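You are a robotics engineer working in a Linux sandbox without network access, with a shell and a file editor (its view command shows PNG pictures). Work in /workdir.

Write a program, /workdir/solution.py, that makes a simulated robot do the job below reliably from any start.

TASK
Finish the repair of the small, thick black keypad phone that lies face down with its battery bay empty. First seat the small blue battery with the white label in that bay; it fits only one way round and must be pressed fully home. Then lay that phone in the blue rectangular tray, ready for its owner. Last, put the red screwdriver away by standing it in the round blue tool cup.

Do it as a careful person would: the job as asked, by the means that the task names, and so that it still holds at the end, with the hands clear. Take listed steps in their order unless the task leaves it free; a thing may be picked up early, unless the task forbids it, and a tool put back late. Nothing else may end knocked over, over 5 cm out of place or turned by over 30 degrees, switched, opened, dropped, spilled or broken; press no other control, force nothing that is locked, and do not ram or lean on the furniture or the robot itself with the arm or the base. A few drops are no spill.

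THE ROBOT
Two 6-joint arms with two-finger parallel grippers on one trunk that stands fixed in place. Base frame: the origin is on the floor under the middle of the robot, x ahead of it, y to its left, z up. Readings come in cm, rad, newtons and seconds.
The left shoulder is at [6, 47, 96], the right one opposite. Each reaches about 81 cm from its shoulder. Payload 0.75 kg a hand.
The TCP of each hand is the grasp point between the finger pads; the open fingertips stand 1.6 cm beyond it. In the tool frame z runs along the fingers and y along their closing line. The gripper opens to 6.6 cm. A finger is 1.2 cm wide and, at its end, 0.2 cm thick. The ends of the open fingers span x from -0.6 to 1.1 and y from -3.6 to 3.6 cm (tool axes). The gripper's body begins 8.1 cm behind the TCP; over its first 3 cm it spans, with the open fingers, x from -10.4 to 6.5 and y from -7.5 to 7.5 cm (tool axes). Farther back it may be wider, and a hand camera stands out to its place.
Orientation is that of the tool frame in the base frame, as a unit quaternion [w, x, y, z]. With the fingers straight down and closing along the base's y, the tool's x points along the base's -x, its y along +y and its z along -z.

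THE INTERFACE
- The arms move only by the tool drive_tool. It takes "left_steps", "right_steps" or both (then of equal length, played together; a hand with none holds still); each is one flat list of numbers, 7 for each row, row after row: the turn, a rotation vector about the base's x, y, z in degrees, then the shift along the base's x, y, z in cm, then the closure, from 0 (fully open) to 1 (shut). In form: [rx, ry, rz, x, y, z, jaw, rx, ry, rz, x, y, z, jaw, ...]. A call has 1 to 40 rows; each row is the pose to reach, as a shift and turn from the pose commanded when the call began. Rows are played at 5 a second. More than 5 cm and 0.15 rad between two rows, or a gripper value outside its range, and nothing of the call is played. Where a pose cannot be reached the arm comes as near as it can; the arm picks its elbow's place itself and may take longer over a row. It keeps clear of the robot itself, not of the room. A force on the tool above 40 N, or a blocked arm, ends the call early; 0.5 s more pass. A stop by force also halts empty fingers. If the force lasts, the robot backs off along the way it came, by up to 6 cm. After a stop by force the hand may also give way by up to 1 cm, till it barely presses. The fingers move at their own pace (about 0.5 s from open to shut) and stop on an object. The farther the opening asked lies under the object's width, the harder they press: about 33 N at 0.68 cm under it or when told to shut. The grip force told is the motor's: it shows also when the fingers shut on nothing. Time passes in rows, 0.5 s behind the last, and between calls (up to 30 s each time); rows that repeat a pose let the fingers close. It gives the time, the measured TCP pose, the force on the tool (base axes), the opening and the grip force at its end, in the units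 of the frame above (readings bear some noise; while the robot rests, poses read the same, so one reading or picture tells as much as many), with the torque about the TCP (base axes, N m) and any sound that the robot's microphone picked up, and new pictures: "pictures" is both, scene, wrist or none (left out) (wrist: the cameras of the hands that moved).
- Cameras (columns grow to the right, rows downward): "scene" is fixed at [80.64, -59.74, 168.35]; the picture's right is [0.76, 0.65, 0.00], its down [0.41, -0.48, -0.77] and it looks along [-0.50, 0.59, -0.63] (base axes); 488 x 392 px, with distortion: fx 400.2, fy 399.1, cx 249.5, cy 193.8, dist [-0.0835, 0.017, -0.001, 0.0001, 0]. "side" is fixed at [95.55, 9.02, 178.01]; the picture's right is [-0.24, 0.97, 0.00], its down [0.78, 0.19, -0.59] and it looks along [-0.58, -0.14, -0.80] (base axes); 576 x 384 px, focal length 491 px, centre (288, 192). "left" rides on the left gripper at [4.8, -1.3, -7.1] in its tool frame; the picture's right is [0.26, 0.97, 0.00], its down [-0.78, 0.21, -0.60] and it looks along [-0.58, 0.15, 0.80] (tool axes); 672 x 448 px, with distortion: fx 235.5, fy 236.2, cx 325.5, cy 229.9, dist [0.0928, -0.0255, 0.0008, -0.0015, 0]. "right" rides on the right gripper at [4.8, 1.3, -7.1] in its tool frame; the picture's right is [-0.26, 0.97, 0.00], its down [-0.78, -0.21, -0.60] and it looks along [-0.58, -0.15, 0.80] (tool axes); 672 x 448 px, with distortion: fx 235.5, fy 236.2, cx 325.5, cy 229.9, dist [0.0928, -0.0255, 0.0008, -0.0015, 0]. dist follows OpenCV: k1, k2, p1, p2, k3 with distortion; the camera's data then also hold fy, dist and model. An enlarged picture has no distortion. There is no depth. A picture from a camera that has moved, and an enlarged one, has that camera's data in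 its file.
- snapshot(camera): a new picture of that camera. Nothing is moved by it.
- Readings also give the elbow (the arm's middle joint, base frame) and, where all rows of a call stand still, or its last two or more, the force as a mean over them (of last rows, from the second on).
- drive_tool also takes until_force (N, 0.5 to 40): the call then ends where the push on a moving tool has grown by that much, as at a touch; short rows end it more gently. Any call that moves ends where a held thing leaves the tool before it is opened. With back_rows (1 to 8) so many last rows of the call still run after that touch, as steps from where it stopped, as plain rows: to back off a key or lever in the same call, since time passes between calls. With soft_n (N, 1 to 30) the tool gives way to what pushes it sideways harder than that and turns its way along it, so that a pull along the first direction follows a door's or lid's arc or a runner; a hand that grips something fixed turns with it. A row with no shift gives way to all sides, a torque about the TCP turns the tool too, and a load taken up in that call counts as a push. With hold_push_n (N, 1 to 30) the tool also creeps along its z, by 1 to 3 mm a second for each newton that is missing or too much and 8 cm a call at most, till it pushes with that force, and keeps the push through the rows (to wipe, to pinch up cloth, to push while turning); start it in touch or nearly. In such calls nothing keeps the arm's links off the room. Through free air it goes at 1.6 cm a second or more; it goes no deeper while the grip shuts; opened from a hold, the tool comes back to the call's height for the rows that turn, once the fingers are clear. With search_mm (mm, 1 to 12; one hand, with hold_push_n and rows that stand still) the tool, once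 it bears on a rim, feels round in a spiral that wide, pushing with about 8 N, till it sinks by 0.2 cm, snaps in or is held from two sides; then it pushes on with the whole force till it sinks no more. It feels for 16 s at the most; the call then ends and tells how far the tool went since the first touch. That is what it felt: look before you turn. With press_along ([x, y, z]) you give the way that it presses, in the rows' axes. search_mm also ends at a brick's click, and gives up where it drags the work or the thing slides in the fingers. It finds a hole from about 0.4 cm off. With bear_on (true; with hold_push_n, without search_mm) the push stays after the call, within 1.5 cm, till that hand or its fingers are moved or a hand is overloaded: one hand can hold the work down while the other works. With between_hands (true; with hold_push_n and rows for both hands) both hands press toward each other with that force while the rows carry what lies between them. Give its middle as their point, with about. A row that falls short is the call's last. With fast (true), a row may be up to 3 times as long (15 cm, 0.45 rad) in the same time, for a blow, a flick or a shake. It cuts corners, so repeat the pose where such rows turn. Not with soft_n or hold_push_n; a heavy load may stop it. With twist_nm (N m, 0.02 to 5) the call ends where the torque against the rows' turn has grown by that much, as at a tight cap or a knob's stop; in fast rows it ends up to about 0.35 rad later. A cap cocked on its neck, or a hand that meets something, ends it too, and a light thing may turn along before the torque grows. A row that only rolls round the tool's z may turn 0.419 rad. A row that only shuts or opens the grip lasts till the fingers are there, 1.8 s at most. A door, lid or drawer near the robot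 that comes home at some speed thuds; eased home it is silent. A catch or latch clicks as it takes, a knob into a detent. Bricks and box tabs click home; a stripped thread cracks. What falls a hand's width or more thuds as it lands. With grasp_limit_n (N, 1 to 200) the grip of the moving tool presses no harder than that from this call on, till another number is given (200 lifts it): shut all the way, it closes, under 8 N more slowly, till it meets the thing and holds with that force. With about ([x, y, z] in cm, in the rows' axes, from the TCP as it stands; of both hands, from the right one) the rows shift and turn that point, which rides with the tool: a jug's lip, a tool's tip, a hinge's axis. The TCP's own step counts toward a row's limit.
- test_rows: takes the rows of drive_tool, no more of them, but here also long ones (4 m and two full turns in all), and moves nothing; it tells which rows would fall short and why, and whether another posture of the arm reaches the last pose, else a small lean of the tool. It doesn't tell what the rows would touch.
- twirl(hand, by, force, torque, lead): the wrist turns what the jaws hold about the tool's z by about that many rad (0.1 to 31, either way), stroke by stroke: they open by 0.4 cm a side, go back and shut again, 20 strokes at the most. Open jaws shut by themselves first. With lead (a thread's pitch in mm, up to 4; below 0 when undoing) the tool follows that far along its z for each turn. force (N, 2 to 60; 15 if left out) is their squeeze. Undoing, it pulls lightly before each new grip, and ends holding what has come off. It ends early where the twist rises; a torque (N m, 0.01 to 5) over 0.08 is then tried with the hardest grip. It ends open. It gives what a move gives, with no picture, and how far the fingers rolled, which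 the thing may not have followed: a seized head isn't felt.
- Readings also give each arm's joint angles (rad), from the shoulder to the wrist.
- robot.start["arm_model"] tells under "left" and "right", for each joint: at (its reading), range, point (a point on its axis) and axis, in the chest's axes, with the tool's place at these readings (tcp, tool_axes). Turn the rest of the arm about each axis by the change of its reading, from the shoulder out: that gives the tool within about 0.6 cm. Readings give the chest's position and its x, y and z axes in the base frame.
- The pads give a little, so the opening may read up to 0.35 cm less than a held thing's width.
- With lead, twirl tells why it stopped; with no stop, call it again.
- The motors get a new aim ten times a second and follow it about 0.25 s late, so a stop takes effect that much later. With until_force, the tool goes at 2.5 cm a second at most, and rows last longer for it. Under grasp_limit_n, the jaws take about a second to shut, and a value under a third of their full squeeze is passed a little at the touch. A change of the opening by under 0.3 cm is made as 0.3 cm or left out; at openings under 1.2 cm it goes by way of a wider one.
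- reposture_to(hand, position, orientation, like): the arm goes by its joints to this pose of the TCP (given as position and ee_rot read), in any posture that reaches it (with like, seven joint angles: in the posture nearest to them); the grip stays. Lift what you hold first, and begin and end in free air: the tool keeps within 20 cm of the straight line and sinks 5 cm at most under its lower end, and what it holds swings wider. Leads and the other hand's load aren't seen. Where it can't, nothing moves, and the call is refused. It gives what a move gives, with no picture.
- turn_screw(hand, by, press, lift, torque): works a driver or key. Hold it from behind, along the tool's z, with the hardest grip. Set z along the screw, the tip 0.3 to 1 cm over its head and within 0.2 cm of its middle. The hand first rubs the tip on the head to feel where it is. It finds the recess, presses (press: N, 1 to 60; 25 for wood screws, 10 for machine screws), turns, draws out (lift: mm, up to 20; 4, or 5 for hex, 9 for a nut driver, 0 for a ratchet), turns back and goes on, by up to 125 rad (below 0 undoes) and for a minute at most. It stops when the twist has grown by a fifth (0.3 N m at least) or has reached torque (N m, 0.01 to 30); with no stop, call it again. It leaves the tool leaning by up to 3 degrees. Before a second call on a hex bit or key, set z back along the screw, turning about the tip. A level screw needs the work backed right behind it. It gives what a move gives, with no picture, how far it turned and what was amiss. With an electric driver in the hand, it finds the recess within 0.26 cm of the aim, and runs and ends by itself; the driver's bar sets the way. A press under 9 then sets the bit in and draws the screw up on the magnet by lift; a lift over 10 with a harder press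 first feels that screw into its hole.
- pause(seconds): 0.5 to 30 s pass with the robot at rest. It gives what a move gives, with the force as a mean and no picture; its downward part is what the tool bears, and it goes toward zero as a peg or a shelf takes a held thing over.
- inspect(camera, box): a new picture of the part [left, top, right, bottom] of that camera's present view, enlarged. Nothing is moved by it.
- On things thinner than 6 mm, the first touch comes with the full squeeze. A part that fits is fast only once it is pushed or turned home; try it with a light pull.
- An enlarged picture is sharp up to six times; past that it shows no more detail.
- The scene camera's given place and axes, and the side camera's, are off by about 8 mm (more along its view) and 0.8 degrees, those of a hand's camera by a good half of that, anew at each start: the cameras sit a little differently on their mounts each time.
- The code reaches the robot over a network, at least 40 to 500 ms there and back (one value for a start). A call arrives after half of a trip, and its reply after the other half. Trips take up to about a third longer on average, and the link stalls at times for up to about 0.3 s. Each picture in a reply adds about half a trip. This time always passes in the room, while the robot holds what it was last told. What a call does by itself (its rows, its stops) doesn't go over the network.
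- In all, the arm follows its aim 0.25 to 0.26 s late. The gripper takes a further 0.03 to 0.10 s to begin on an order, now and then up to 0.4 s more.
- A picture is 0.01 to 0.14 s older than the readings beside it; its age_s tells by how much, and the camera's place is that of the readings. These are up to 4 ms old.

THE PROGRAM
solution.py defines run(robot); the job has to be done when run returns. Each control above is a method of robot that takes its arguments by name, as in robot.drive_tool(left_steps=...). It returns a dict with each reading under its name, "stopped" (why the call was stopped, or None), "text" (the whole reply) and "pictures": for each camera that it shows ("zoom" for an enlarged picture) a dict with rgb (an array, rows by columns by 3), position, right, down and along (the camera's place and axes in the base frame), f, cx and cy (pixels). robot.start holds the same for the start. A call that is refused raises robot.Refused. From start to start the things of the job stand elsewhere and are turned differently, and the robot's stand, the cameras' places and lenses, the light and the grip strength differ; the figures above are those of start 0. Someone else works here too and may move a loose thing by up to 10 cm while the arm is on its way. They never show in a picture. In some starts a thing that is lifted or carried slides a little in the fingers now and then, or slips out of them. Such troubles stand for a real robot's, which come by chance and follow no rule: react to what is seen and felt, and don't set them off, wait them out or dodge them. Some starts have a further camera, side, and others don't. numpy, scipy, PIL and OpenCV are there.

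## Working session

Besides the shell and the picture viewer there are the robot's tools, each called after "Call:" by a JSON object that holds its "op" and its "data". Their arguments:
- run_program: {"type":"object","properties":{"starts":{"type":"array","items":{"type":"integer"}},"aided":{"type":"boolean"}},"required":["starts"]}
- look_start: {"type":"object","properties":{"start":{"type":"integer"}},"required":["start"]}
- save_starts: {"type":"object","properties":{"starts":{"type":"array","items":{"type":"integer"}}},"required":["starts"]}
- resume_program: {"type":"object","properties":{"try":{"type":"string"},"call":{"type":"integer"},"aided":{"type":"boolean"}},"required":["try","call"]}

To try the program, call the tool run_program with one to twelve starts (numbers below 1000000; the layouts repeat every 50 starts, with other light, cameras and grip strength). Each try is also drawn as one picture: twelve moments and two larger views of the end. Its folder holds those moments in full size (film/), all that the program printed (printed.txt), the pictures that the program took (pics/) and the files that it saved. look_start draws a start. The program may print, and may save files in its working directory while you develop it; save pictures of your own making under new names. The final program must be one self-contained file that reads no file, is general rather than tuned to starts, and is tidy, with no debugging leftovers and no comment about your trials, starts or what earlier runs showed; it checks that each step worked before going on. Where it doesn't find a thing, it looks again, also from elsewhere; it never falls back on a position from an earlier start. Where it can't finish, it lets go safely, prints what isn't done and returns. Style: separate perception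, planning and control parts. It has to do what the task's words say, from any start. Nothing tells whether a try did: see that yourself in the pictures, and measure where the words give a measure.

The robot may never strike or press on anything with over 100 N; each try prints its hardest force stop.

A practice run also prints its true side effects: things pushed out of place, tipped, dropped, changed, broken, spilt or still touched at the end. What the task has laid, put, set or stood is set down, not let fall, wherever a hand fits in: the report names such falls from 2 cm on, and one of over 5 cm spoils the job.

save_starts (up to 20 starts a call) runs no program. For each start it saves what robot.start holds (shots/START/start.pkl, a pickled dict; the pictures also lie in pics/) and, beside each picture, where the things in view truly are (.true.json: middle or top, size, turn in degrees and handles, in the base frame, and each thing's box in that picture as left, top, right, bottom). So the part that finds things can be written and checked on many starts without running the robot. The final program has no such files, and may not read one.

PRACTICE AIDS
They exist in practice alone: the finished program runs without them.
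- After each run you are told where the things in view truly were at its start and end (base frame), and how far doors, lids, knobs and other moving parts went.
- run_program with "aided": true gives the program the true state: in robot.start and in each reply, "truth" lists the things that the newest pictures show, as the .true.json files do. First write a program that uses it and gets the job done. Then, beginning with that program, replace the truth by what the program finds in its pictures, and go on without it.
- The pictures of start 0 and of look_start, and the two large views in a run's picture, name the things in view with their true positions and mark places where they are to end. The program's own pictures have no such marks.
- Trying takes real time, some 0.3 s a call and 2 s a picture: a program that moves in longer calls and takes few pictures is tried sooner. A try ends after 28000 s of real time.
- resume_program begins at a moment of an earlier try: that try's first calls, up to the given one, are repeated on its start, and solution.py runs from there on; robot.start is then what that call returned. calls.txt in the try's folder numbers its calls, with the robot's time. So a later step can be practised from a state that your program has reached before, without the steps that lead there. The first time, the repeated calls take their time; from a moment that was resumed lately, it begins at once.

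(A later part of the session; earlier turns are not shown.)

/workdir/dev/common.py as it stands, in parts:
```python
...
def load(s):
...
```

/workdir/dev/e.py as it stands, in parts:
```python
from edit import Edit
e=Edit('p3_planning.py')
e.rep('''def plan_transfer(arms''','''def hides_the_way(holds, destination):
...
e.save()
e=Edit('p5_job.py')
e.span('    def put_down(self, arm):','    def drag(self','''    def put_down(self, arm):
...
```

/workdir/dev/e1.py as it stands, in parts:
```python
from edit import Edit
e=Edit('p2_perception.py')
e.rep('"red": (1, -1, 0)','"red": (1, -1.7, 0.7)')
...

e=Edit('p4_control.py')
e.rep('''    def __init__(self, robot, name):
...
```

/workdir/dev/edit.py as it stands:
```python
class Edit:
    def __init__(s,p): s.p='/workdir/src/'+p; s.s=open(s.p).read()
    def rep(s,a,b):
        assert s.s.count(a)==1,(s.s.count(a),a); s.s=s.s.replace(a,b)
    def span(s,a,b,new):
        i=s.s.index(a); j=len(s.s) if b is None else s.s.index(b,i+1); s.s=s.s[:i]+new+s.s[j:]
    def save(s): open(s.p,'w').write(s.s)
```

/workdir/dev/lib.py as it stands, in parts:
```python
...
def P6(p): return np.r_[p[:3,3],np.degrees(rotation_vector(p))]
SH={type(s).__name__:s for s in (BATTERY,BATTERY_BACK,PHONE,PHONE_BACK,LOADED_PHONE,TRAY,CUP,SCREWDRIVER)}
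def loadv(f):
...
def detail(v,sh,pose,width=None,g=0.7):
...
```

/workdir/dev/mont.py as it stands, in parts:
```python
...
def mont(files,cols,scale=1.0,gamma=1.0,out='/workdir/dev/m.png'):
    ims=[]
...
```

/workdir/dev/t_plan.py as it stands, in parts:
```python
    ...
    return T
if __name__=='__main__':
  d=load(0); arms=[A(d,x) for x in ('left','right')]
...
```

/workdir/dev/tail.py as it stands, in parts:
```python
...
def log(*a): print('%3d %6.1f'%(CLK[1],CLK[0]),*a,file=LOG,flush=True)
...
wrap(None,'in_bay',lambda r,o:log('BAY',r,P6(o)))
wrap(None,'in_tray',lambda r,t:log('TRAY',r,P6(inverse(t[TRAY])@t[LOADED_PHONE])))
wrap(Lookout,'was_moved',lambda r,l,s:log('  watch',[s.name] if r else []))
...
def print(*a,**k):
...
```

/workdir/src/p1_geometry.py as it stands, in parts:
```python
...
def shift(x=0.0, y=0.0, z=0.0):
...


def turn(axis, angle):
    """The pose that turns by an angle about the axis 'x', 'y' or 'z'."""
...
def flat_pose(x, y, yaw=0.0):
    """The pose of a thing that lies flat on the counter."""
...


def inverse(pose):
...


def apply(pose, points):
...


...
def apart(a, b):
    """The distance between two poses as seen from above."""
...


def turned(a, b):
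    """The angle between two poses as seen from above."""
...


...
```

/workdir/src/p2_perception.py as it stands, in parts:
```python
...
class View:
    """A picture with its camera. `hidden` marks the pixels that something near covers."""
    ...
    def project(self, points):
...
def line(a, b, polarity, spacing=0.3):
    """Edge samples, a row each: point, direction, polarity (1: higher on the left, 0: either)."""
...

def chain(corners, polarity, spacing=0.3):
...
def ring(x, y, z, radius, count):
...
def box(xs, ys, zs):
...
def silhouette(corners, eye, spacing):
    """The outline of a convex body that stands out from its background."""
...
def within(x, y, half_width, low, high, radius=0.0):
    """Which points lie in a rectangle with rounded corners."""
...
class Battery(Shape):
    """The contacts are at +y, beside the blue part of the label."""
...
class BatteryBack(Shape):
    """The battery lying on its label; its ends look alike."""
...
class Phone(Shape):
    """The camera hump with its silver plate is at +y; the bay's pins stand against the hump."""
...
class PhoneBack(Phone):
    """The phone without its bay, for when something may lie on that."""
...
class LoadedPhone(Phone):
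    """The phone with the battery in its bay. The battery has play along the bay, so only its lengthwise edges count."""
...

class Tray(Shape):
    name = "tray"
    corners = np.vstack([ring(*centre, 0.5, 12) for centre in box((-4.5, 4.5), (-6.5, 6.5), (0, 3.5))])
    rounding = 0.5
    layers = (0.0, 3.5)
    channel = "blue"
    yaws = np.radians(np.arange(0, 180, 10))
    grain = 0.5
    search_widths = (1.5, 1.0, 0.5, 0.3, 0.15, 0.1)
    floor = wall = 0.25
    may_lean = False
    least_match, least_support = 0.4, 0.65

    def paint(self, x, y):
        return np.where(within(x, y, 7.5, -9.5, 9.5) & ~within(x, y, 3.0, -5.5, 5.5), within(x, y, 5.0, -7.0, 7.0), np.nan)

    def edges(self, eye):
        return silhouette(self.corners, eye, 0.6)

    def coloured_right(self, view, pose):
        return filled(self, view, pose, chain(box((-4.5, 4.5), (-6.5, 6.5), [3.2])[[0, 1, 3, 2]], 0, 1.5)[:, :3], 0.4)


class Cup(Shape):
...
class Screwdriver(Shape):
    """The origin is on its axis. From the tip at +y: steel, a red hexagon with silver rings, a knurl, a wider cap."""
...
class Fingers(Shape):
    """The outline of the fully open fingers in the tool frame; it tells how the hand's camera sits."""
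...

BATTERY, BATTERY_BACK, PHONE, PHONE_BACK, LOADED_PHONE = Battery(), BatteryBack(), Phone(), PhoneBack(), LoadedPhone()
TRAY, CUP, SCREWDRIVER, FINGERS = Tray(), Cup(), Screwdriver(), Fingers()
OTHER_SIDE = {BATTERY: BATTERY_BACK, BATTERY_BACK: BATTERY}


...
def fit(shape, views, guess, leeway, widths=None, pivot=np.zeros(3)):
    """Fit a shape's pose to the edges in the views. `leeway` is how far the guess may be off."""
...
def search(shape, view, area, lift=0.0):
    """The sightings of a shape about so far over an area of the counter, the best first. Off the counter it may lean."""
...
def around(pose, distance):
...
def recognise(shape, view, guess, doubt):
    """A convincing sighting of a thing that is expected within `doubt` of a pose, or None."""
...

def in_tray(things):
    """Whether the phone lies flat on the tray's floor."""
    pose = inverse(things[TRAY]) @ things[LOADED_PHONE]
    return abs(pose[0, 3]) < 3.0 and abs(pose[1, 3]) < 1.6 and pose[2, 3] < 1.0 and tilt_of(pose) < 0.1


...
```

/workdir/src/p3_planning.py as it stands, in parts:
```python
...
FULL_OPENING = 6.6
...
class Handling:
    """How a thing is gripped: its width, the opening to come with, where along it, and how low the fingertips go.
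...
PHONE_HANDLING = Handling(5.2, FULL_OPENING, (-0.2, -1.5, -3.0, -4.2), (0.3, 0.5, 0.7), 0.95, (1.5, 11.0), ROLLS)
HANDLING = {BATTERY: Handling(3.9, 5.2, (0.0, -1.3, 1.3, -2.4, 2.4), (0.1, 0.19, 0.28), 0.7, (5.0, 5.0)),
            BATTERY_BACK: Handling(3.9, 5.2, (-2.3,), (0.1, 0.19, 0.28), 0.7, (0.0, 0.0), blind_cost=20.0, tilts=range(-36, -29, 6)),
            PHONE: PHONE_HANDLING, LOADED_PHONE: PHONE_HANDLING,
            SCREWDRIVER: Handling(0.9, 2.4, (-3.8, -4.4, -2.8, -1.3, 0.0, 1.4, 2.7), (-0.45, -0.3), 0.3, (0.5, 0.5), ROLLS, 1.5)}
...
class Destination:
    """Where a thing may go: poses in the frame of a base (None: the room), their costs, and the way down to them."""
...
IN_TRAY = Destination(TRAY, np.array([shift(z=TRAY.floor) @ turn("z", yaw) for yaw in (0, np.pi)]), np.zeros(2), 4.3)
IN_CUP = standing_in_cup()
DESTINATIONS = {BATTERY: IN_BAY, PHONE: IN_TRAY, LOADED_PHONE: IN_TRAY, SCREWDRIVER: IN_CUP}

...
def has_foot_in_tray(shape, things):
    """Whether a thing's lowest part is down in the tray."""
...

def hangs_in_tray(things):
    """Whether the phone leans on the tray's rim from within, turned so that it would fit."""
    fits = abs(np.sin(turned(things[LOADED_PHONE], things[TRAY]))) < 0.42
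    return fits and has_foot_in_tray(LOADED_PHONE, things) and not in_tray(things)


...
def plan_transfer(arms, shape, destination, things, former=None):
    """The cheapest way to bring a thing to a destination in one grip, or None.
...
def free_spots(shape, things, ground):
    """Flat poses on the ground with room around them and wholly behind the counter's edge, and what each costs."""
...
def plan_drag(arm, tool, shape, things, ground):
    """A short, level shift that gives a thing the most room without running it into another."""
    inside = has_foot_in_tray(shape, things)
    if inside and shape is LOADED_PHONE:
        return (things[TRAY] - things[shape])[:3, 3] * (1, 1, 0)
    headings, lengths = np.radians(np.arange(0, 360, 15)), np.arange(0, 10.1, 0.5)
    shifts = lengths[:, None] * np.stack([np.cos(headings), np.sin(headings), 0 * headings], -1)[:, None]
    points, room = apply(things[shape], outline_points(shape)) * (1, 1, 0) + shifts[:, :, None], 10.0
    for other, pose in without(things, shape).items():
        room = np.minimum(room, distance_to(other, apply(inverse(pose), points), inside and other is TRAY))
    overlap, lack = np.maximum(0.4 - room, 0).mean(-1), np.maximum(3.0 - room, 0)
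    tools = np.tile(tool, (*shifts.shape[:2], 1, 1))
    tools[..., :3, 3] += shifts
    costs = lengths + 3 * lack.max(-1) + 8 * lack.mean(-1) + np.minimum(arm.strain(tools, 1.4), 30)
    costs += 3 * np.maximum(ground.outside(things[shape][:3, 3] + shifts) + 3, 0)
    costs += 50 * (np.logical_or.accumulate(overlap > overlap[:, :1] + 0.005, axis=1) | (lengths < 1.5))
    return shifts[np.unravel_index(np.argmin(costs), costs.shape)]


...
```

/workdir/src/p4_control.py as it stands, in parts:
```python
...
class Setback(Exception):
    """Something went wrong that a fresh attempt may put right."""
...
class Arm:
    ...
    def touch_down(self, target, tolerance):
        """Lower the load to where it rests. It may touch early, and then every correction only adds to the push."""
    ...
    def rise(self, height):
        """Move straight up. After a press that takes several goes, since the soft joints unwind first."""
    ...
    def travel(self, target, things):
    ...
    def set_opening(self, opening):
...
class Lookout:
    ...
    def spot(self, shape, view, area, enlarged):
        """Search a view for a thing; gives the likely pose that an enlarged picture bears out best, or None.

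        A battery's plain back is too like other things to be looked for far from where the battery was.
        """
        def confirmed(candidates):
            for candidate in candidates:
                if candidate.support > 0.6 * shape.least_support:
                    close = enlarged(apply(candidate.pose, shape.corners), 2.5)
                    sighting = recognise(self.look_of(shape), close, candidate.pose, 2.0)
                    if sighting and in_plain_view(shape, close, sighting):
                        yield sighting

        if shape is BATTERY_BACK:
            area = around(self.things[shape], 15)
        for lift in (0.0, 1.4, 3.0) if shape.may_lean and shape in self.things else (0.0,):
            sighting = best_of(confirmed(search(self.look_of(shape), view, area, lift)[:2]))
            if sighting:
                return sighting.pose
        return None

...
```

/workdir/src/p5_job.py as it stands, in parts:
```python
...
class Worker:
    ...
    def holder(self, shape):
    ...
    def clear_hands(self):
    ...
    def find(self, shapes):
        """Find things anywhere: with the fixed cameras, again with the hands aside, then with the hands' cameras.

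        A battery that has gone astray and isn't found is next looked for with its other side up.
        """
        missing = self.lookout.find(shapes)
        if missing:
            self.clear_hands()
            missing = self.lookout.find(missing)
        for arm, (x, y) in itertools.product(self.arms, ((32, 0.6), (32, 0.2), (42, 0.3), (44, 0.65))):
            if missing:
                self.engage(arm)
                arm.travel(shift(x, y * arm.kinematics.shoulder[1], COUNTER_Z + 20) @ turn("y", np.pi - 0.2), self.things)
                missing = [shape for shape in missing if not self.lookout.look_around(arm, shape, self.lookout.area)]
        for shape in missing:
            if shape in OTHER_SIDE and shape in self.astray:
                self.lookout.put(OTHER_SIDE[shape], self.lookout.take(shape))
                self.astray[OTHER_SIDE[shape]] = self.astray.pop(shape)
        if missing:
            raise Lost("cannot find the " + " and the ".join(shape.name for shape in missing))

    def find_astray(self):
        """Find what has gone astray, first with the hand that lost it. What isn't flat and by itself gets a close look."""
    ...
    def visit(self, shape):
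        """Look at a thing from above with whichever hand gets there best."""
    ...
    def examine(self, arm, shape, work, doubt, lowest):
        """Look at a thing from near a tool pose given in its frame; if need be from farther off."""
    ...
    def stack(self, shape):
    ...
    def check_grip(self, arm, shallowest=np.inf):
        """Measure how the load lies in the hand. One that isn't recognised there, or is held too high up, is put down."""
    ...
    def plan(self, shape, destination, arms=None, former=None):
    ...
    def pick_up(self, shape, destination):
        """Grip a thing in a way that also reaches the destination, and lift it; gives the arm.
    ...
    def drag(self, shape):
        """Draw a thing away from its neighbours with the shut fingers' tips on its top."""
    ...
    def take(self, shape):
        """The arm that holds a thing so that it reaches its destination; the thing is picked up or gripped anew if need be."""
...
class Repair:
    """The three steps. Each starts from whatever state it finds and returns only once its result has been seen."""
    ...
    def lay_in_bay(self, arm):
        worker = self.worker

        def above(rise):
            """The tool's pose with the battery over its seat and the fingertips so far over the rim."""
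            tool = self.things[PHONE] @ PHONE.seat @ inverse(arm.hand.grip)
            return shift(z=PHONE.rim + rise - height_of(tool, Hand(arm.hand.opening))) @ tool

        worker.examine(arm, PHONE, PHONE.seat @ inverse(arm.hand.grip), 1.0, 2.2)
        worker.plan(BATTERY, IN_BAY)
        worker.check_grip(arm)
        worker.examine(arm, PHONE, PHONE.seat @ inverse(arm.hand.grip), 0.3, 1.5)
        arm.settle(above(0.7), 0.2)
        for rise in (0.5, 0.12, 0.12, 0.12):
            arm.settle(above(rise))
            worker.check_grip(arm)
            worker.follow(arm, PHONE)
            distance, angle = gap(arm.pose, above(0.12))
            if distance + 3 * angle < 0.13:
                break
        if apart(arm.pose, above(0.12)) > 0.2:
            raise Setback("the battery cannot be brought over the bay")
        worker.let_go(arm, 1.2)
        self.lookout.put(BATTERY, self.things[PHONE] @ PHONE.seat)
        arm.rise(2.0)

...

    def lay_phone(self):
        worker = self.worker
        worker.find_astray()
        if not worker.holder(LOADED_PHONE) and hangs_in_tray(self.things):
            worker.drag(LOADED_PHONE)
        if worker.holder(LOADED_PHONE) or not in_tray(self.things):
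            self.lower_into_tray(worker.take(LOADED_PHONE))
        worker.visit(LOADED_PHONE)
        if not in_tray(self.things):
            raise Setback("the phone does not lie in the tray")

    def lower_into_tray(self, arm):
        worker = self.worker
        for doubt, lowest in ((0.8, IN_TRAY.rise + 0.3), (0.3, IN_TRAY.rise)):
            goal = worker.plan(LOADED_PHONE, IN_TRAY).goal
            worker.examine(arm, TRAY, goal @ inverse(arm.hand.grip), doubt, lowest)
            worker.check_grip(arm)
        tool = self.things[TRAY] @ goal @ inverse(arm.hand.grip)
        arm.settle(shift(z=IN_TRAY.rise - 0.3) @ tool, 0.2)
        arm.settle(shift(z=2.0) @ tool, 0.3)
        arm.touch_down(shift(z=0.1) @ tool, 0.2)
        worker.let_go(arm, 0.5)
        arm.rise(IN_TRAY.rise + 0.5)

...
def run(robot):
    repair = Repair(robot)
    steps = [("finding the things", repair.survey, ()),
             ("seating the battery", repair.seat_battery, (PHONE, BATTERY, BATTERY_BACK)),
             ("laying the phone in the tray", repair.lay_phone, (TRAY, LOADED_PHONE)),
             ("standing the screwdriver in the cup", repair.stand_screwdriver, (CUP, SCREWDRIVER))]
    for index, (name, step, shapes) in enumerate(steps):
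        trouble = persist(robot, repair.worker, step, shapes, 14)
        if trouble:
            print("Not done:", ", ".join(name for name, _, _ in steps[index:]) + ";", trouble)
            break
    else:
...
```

View /workdir/dev/m.png

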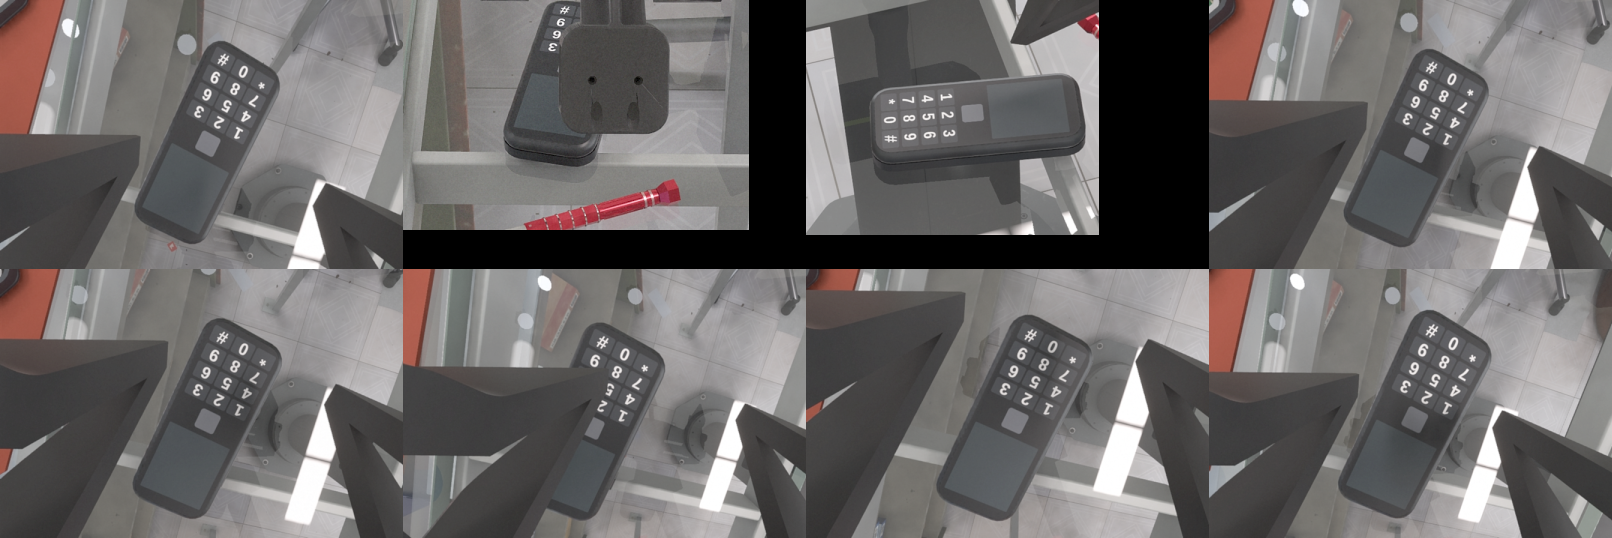

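```bash
cd /workdir/dev; cat > t_front.py <<'E'
from lib import *
S=pickle.load(open('../runs/061_start676/shots.pkl','rb'))
class Body(Shape):
    name='phone'; contrast=0.1
    corners=np.vstack([ring(*c,1.0,16) for c in box((-1.6,1.6),(-5.1,5.1),(0.3,1.1))])
    def edges(s,eye):
        e=silhouette(s.corners,eye,0.3); e[:,6]=-1; return e
B=Body()
def rect(v,pose,z,k=50):
    x,y=np.meshgrid(np.arange(-3.5,3.5,1/k),np.arange(7,-7,-1/k))
    px=v.project(apply(pose,np.stack([x,y,0*x+z],-1))).astype(np.float32)
    im=cv2.remap(v.rgb,px[...,0],px[...,1],cv2.INTER_CUBIC)
    im=np.uint8(255*(np.clip(im,0,255)/255)**0.6).copy()
    for t in range(-7,8):
        cv2.line(im,(0,int((7-t)*k)),(8,int((7-t)*k)),(255,255,0)); cv2.line(im,(int((3.5+t)*k),0),(int((3.5+t)*k),8),(255,255,0))
    return im
if __name__=='__main__':
  ims=[]
  for i in (0,2,4,6):
    v=View(S[i][2]); g=flat_pose(40.4,-4.9,np.radians(-11))
    s=fit(B,[v],g,(3,3,2,0.05,0.05,0.2),(1.5,1,0.5,0.3,0.2,0.1,0.06)); print(s.support,P6(inverse(g)@s.pose))
    ims.append(rect(v,s.pose,1.42))
  mont(ims,4)
E
python t_front.py
```

```text
0.8679245283018868 [-0.31 -0.19  0.4  -0.28  0.95  0.79]
0.5803571428571429 [ 0.81  0.14  0.01  0.31  0.05 -0.54]
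0.6698113207547169 [-0.23 -0.12  0.43  0.59 -0.43  0.68]
0.6415094339622641 [-0.2  -0.14  0.34  4.6  -0.74  0.78]
```

View /workdir/dev/m.png

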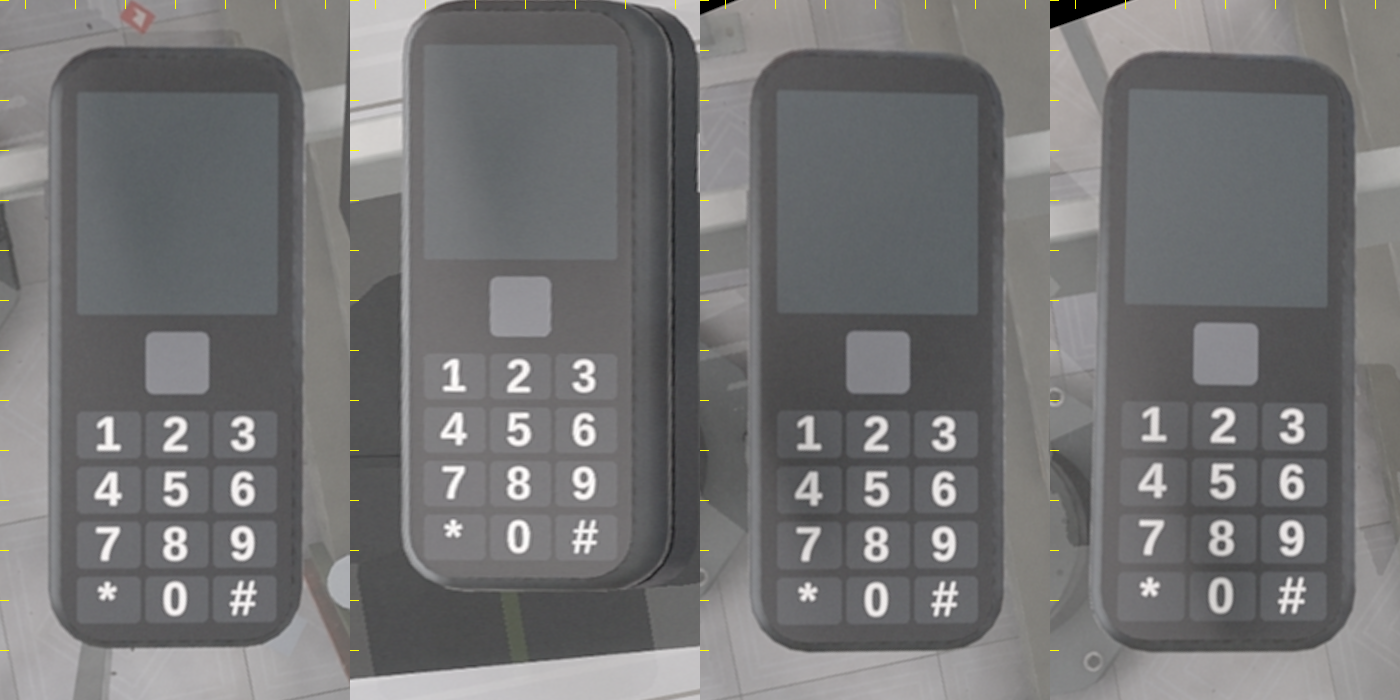

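```bash
cd /workdir/dev; python - <<'E'
from edit import Edit
e=Edit('p2_perception.py')
e.rep('''class Tray(Shape):
''','''class Keypad(Shape):
    """The phone with its battery in and its face up: from +y a screen, a square key and the digits."""
    name, corners, rounding = LoadedPhone.name, Phone.corners, Phone.rounding
    layers = (1.5,)
    panes = ((2.0, 0.72, 5.16), (0.63, -0.88, 0.36))
    digits = box((-1.39, -0.03, 1.33), -1.68 - 1.1 * np.arange(4), layers)
    contrast = 0.07
    least_support = 0.75
    search_widths = (0.4, 0.3, 0.2, 0.12, 0.08)

    def paint(self, x, y):
        digits = np.any([within(x - across, y - along, 0.3, -0.35, 0.35) for across, along, _ in self.digits], 0)
        screen, key = (within(x, y, *pane) for pane in self.panes)
        return np.where(within(x, y, 2.3, -5.8, 5.8, 0.7), digits + 0.8 * key + 0.3 * screen, np.nan)

    def edges(self, eye):
        edges = [chain(box((-half, half), (low, high), self.layers)[[0, 2, 3, 1]], 1, spacing)
                 for (half, low, high), spacing in zip(self.panes, (0.4, 0.25))]
        for digit, side in itertools.product(self.digits[4:11], (-1, 1)):
            edges.append(line(digit + (0.1, side * 0.33, 0), digit + (-0.1, side * 0.33, 0), side, 0.1))
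        return np.vstack(edges)


class Tray(Shape):
''')
e.rep('''BATTERY, BATTERY_BACK, PHONE, PHONE_BACK, LOADED_PHONE = Battery(), BatteryBack(), Phone(), PhoneBack(), LoadedPhone()
TRAY, CUP, SCREWDRIVER, FINGERS = Tray(), Cup(), Screwdriver(), Fingers()
OTHER_SIDE = {BATTERY: BATTERY_BACK, BATTERY_BACK: BATTERY}
''','''BATTERY, BATTERY_BACK = Battery(), BatteryBack()
PHONE, PHONE_BACK, LOADED_PHONE, KEYPAD = Phone(), PhoneBack(), LoadedPhone(), Keypad()
TRAY, CUP, SCREWDRIVER, FINGERS = Tray(), Cup(), Screwdriver(), Fingers()
OTHER_SIDE = {BATTERY: BATTERY_BACK, BATTERY_BACK: BATTERY, LOADED_PHONE: KEYPAD, KEYPAD: LOADED_PHONE}
''')
e.save()
E
sed -i 's/PHONE_BACK,LOADED_PHONE,TRAY/PHONE_BACK,LOADED_PHONE,KEYPAD,TRAY/' lib.py
cat > t_front2.py <<'E'
from lib import *
S=pickle.load(open('../runs/061_start676/shots.pkl','rb'))
g=flat_pose(40.4,-4.9,np.radians(-11)); ims=[]
for c,p,z,t in S:
    for pic in (p,z):
        v=View(pic); t0=time.time()
        r=search(KEYPAD,v,around(g@shift(3,4),15))
        print(c,'%.1fs'%(time.time()-t0),[('%.2f %.2f m%.2f'%(s.support,s.seen,s.match),P6(inverse(g)@s.pose)) for s in r[:2]])
    s=recognise(KEYPAD,v,r[0].pose if r else g,1.0)
    ims.append(detail(v,KEYPAD,s.pose if s else g))
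mont(ims,4,0.7)
E
python t_front2.py
```

```text
left 0.3s [('1.00 1.00 m0.66', array([-0.27, -0.19,  0.31,  0.04,  0.6 ,  0.77])), ('0.38 0.68 m0.47', array([  -0.16,   -6.81,    0.43,   -0.07,   -0.8 , -178.62]))]
left 0.3s [('1.00 1.00 m0.65', array([-0.29, -0.19,  0.3 ,  0.08,  1.63,  0.74])), ('0.30 0.68 m0.47', array([   0.21,   -6.69,    0.32,   -0.93,    0.6 , -178.7 ]))]
side 0.3s []
side 0.2s []
scene 0.3s []
scene 0.3s [('1.00 1.00 m0.47', array([-0.91,  1.34, -2.04,  0.08, -0.33, -0.48]))]
left 0.3s [('1.00 1.00 m0.62', array([-0.25, -0.15,  0.34, -0.09,  1.29,  0.67]))]
left 0.3s [('1.00 1.00 m0.61', array([-0.26, -0.14,  0.33,  0.02,  1.74,  0.71]))]
left 0.3s [('1.00 1.00 m0.70', array([-0.24, -0.12,  0.38, -0.  ,  1.77,  0.69]))]
left 0.3s [('1.00 1.00 m0.69', array([-0.24, -0.13,  0.38,  0.05,  1.96,  0.72]))]
left 0.3s [('0.61 1.00 m0.55', array([-0.09, -0.04,  0.28,  0.16,  1.24,  0.75]))]
left 0.3s [('0.61 1.00 m0.55', array([-0.08, -0.04,  0.28,  0.22,  1.24,  0.77]))]
left 0.3s [('1.00 1.00 m0.68', array([-0.23, -0.12,  0.48,  0.06,  1.76,  0.66]))]
left 0.3s [('1.00 1.00 m0.67', array([-0.24, -0.12,  0.46,  0.12,  2.07,  0.73]))]
left 0.3s [('1.00 1.00 m0.62', array([-0.15, -0.2 ,  0.4 ,  0.07,  2.01,  0.75]))]
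left 0.3s [('1.00 1.00 m0.61', array([-0.16, -0.2 ,  0.41,  0.16,  2.24,  0.77]))]
```

View /workdir/dev/m.png

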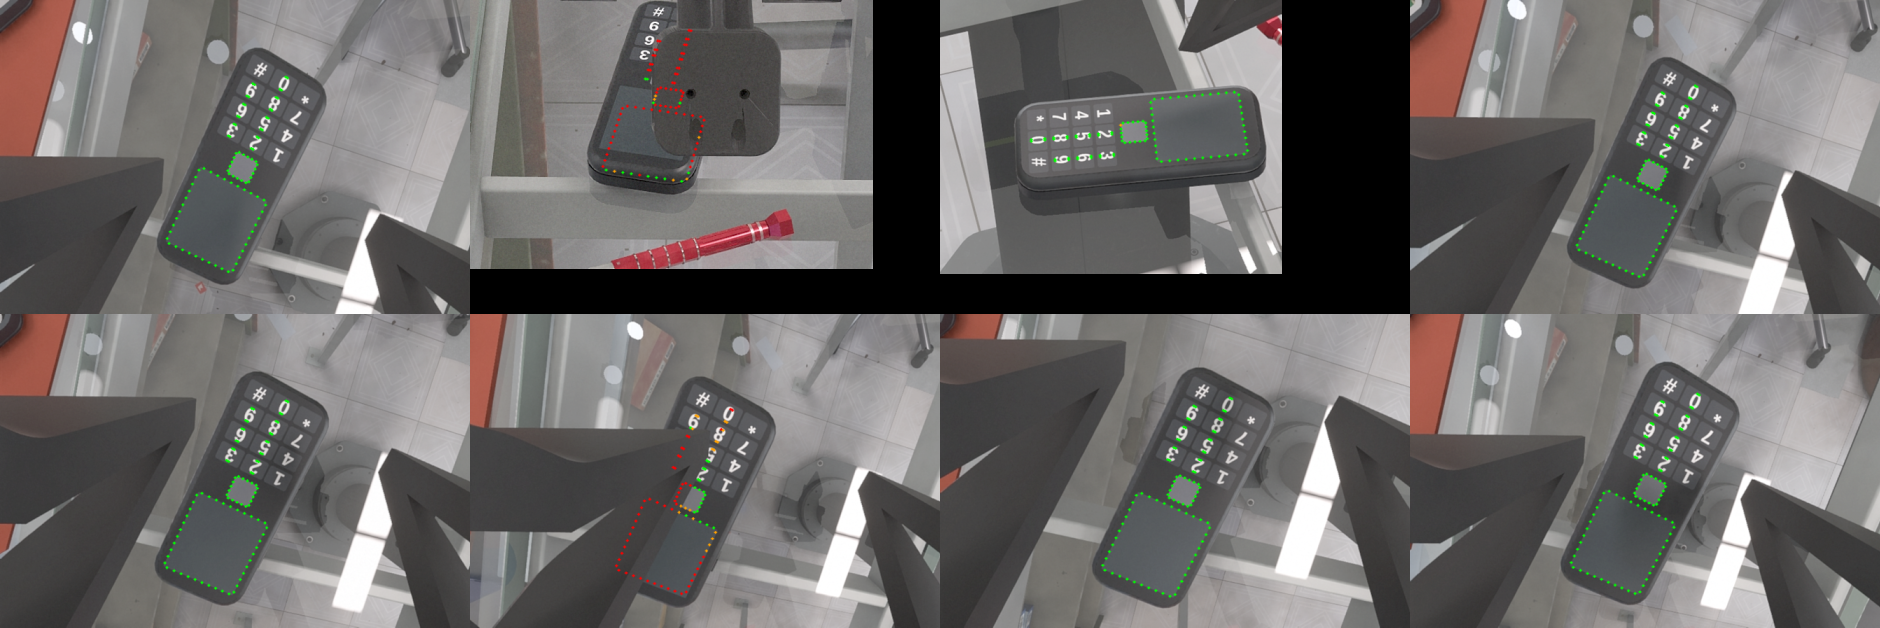

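```bash
cd /workdir/dev; python - <<'E'
from edit import Edit
e=Edit('p2_perception.py')
e.rep('''    contrast = 0.07
    least_support = 0.75
''','''    yaws = np.radians(np.arange(0, 360, 5))
    contrast = 0.07
    least_match, least_support = 0.35, 0.75
''')
e.rep('''def in_tray(things):
    """Whether the phone lies flat on the tray's floor."""
    pose = inverse(things[TRAY]) @ things[LOADED_PHONE]
''','''def in_tray(phone, things):
    """Whether the phone lies flat on the tray's floor."""
    pose = inverse(things[TRAY]) @ things[phone]
''')
e.save()
e=Edit('p3_planning.py')
e.rep("PHONE: PHONE_HANDLING, LOADED_PHONE: PHONE_HANDLING,","PHONE: PHONE_HANDLING, LOADED_PHONE: PHONE_HANDLING, KEYPAD: PHONE_HANDLING,")
e.rep("LOADED_PHONE: IN_TRAY, SCREWDRIVER","LOADED_PHONE: IN_TRAY, KEYPAD: IN_TRAY, SCREWDRIVER")
e.rep('''def hangs_in_tray(things):''','''def hangs_in_tray(phone, things):''')
e.rep('''    fits = abs(np.sin(turned(things[LOADED_PHONE], things[TRAY]))) < 0.42
    return fits and has_foot_in_tray(LOADED_PHONE, things) and not in_tray(things)
''','''    fits = abs(np.sin(turned(things[phone], things[TRAY]))) < 0.42
    return fits and has_foot_in_tray(phone, things) and not in_tray(phone, things)
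''')
e.rep("if inside and shape is LOADED_PHONE:","if inside and shape in (LOADED_PHONE, KEYPAD):")
e.save()
e=Edit('p4_control.py')
e.rep('''        A battery's plain back is too like other things to be looked for far from where the battery was.
''','''        What may have turned over in a fall is too like other things to be looked for far from where it fell.
''')
e.rep("        if shape is BATTERY_BACK:\n","        if shape in (BATTERY_BACK, KEYPAD):\n")
e.save()
e=Edit('p5_job.py')
e.rep("A battery that has gone astray and isn't found is next looked for with its other side up.","A flat thing that has gone astray and isn't found is next looked for with its other side up.")
e.span('    def lay_phone(self):','        tool = self.things[TRAY] @ goal','''    def lay_phone(self):
        worker = self.worker
        worker.find_astray()
        phone = KEYPAD if KEYPAD in self.things or worker.holder(KEYPAD) else LOADED_PHONE
        if not worker.holder(phone) and hangs_in_tray(phone, self.things):
            worker.drag(phone)
        if worker.holder(phone) or not in_tray(phone, self.things):
            self.lower_into_tray(worker.take(phone))
        worker.visit(phone)
        if not in_tray(phone, self.things):
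            raise Setback("the phone does not lie in the tray")

    def lower_into_tray(self, arm):
        worker = self.worker
        for doubt, lowest in ((0.8, IN_TRAY.rise + 0.3), (0.3, IN_TRAY.rise)):
            goal = worker.plan(arm.hand.load, IN_TRAY).goal
            worker.examine(arm, TRAY, goal @ inverse(arm.hand.grip), doubt, lowest)
            worker.check_grip(arm)
''')
e.rep("repair.lay_phone, (TRAY, LOADED_PHONE))","repair.lay_phone, (TRAY, LOADED_PHONE, KEYPAD))")
e.rep('''        worker.examine(arm, PHONE, PHONE.seat @ inverse(arm.hand.grip), 1.0, 2.2)
''','''        for each in worker.arms:
            each.snap_heard = False
        worker.examine(arm, PHONE, PHONE.seat @ inverse(arm.hand.grip), 1.0, 2.2)
''')
e.rep('''            if distance + 3 * angle < 0.13:
                break
        if apart(arm.pose, above(0.12)) > 0.2:
''','''            if distance + 3 * angle < 0.13 or arm.snap_heard:
                break
        if apart(arm.pose, above(0.12)) > 0.2 and not arm.snap_heard:
''')
e.save()
E
sed -i "s/wrap(None,'in_tray',lambda r,t:log('TRAY',r,P6(inverse(t\[TRAY\])@t\[LOADED_PHONE\])))/wrap(None,'in_tray',lambda r,ph,t:log('TRAY',r,P6(inverse(t[TRAY])@t[ph])))/" tail.py; grep -n in_tray tail.py
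grep -h HEARD ../runs/*/log.txt | awk '{$1="";$2="";print}' | sort | uniq -c
cat > over.py <<'E'

_low=Repair.lay_phone
_R=[0]
def _lay2(s):
    if _R[0]: return _low(s)
    w=s.worker
    w.find_astray()
    if w.holder(LOADED_PHONE): w.clear_hands()
    spots,costs=free_spots(LOADED_PHONE,s.things,w.ground)
    costs=costs+0.3*np.maximum(38-spots[:,0,3],0)
    choices=np.array([(0.2,0.6),(0.3,0.8),(0.3,1.6)])
    poses=[shift(0,-5.0,drop)@turn('x',-np.pi/2-lean)@shift(y=-6.1) for lean,drop in choices]
    dest=Destination(None,(spots[:,None]@poses).reshape(-1,4,4),(costs[:,None]+choices@(-3,1)+1).ravel(),2.5)
    HANDLING[LOADED_PHONE]=Handling(5.2,6.6,(-4.2,),(0.3,),0.95,(0,0),blind_cost=20.0,tilts=range(-42,-29,6))
    try:
        if plan_transfer(w.arms,LOADED_PHONE,dest,s.things) is None:
            log('>>> NO FLIP PLAN'); _R[0]=1; return
        arm=w.pick_up(LOADED_PHONE,dest)
        tool=w.plan(LOADED_PHONE,dest).goal@inverse(arm.hand.grip)
        arm.travel(shift(z=2.5)@tool,s.things)
        arm.touch_down(tool,0.4)
    finally: HANDLING[LOADED_PHONE]=PHONE_HANDLING
    _R[0]=1
    load=arm.hand.load; arm.hand.load=None
    arm.set_opening(FULL_OPENING); arm.rise(5); arm.set_opening(0); arm.hand.load=load
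    raise Setback('injected')
Repair.lay_phone=_lay2
Repair.stand_screwdriver=lambda s:None
E
cd ..; dev/build.sh dev/tail.py dev/over.py; cd dev; python t_front2.py
```

```text
61:wrap(None,'in_tray',lambda r,ph,t:log('TRAY',r,P6(inverse(t[TRAY])@t[ph])))
      3   HEARD pop
    293   HEARD snap
      1   HEARD thud
      1   HEARD thud, thud
left 0.5s [('1.00 1.00 m0.74', array([-0.27, -0.19,  0.32,  0.02,  0.62,  0.77])), ('0.38 0.68 m0.49', array([   0.  ,   -6.87,    0.26,    1.39,   -1.14, -178.36]))]
left 0.6s [('1.00 1.00 m0.73', array([-0.28, -0.19,  0.3 ,  0.07,  1.6 ,  0.75])), ('0.30 0.68 m0.49', array([   0.21,   -6.69,    0.32,   -0.96,    0.67, -178.68]))]
side 0.4s []
side 0.4s []
scene 0.4s [('0.80 1.00 m0.45', array([ 0.3 ,  1.27, -0.57, -1.  ,  0.49, -0.22]))]
scene 0.4s [('0.99 1.00 m0.52', array([-0.91,  1.34, -2.04,  0.09, -0.33, -0.48]))]
left 0.6s [('1.00 1.00 m0.69', array([-0.26, -0.15,  0.33, -0.08,  1.4 ,  0.7 ])), ('0.43 1.00 m0.41', array([-0.24,  0.96,  0.43, -0.99, -0.16,  0.64]))]
left 0.5s [('1.00 1.00 m0.68', array([-0.26, -0.14,  0.33,  0.01,  1.72,  0.71])), ('0.42 1.00 m0.41', array([-0.25,  0.97,  0.38, -0.05,  0.44,  0.7 ]))]
left 0.4s [('1.00 1.00 m0.72', array([-0.24, -0.12,  0.38, -0.  ,  1.76,  0.69])), ('0.25 0.97 m0.37', array([  -0.29,   -6.79,    0.27,   -0.01,    0.15, -178.55]))]
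left 0.5s [('1.00 1.00 m0.71', array([-0.24, -0.13,  0.38,  0.05,  1.96,  0.72])), ('0.41 0.74 m0.41', array([  -0.13,   -6.8 ,    0.42,   -0.16,   -0.99, -179.43]))]
left 0.4s [('0.61 1.00 m0.60', array([-0.09, -0.04,  0.28,  0.16,  1.24,  0.75]))]
left 0.4s [('0.61 1.00 m0.59', array([-0.08, -0.04,  0.28,  0.23,  1.23,  0.78]))]
left 0.5s [('1.00 1.00 m0.73', array([-0.23, -0.12,  0.48,  0.05,  1.77,  0.67]))]
left 0.5s [('1.00 1.00 m0.73', array([-0.24, -0.12,  0.46,  0.13,  2.08,  0.72])), ('0.28 0.74 m0.40', array([   0.16,   -6.62,    0.35,   -0.14,    1.76, -179.36]))]
left 0.5s [('1.00 1.00 m0.60', array([-0.15, -0.2 ,  0.4 ,  0.08,  2.01,  0.75])), ('0.49 0.61 m0.37', array([   1.3 ,   -6.85,    0.38,   -0.04,   -0.77, -178.77]))]
left 0.4s [('1.00 1.00 m0.59', array([-0.16, -0.2 ,  0.41,  0.16,  2.24,  0.77])), ('0.35 0.62 m0.36', array([   0.91,   -7.01,    0.44,    0.13,   -0.99, -178.94]))]
```

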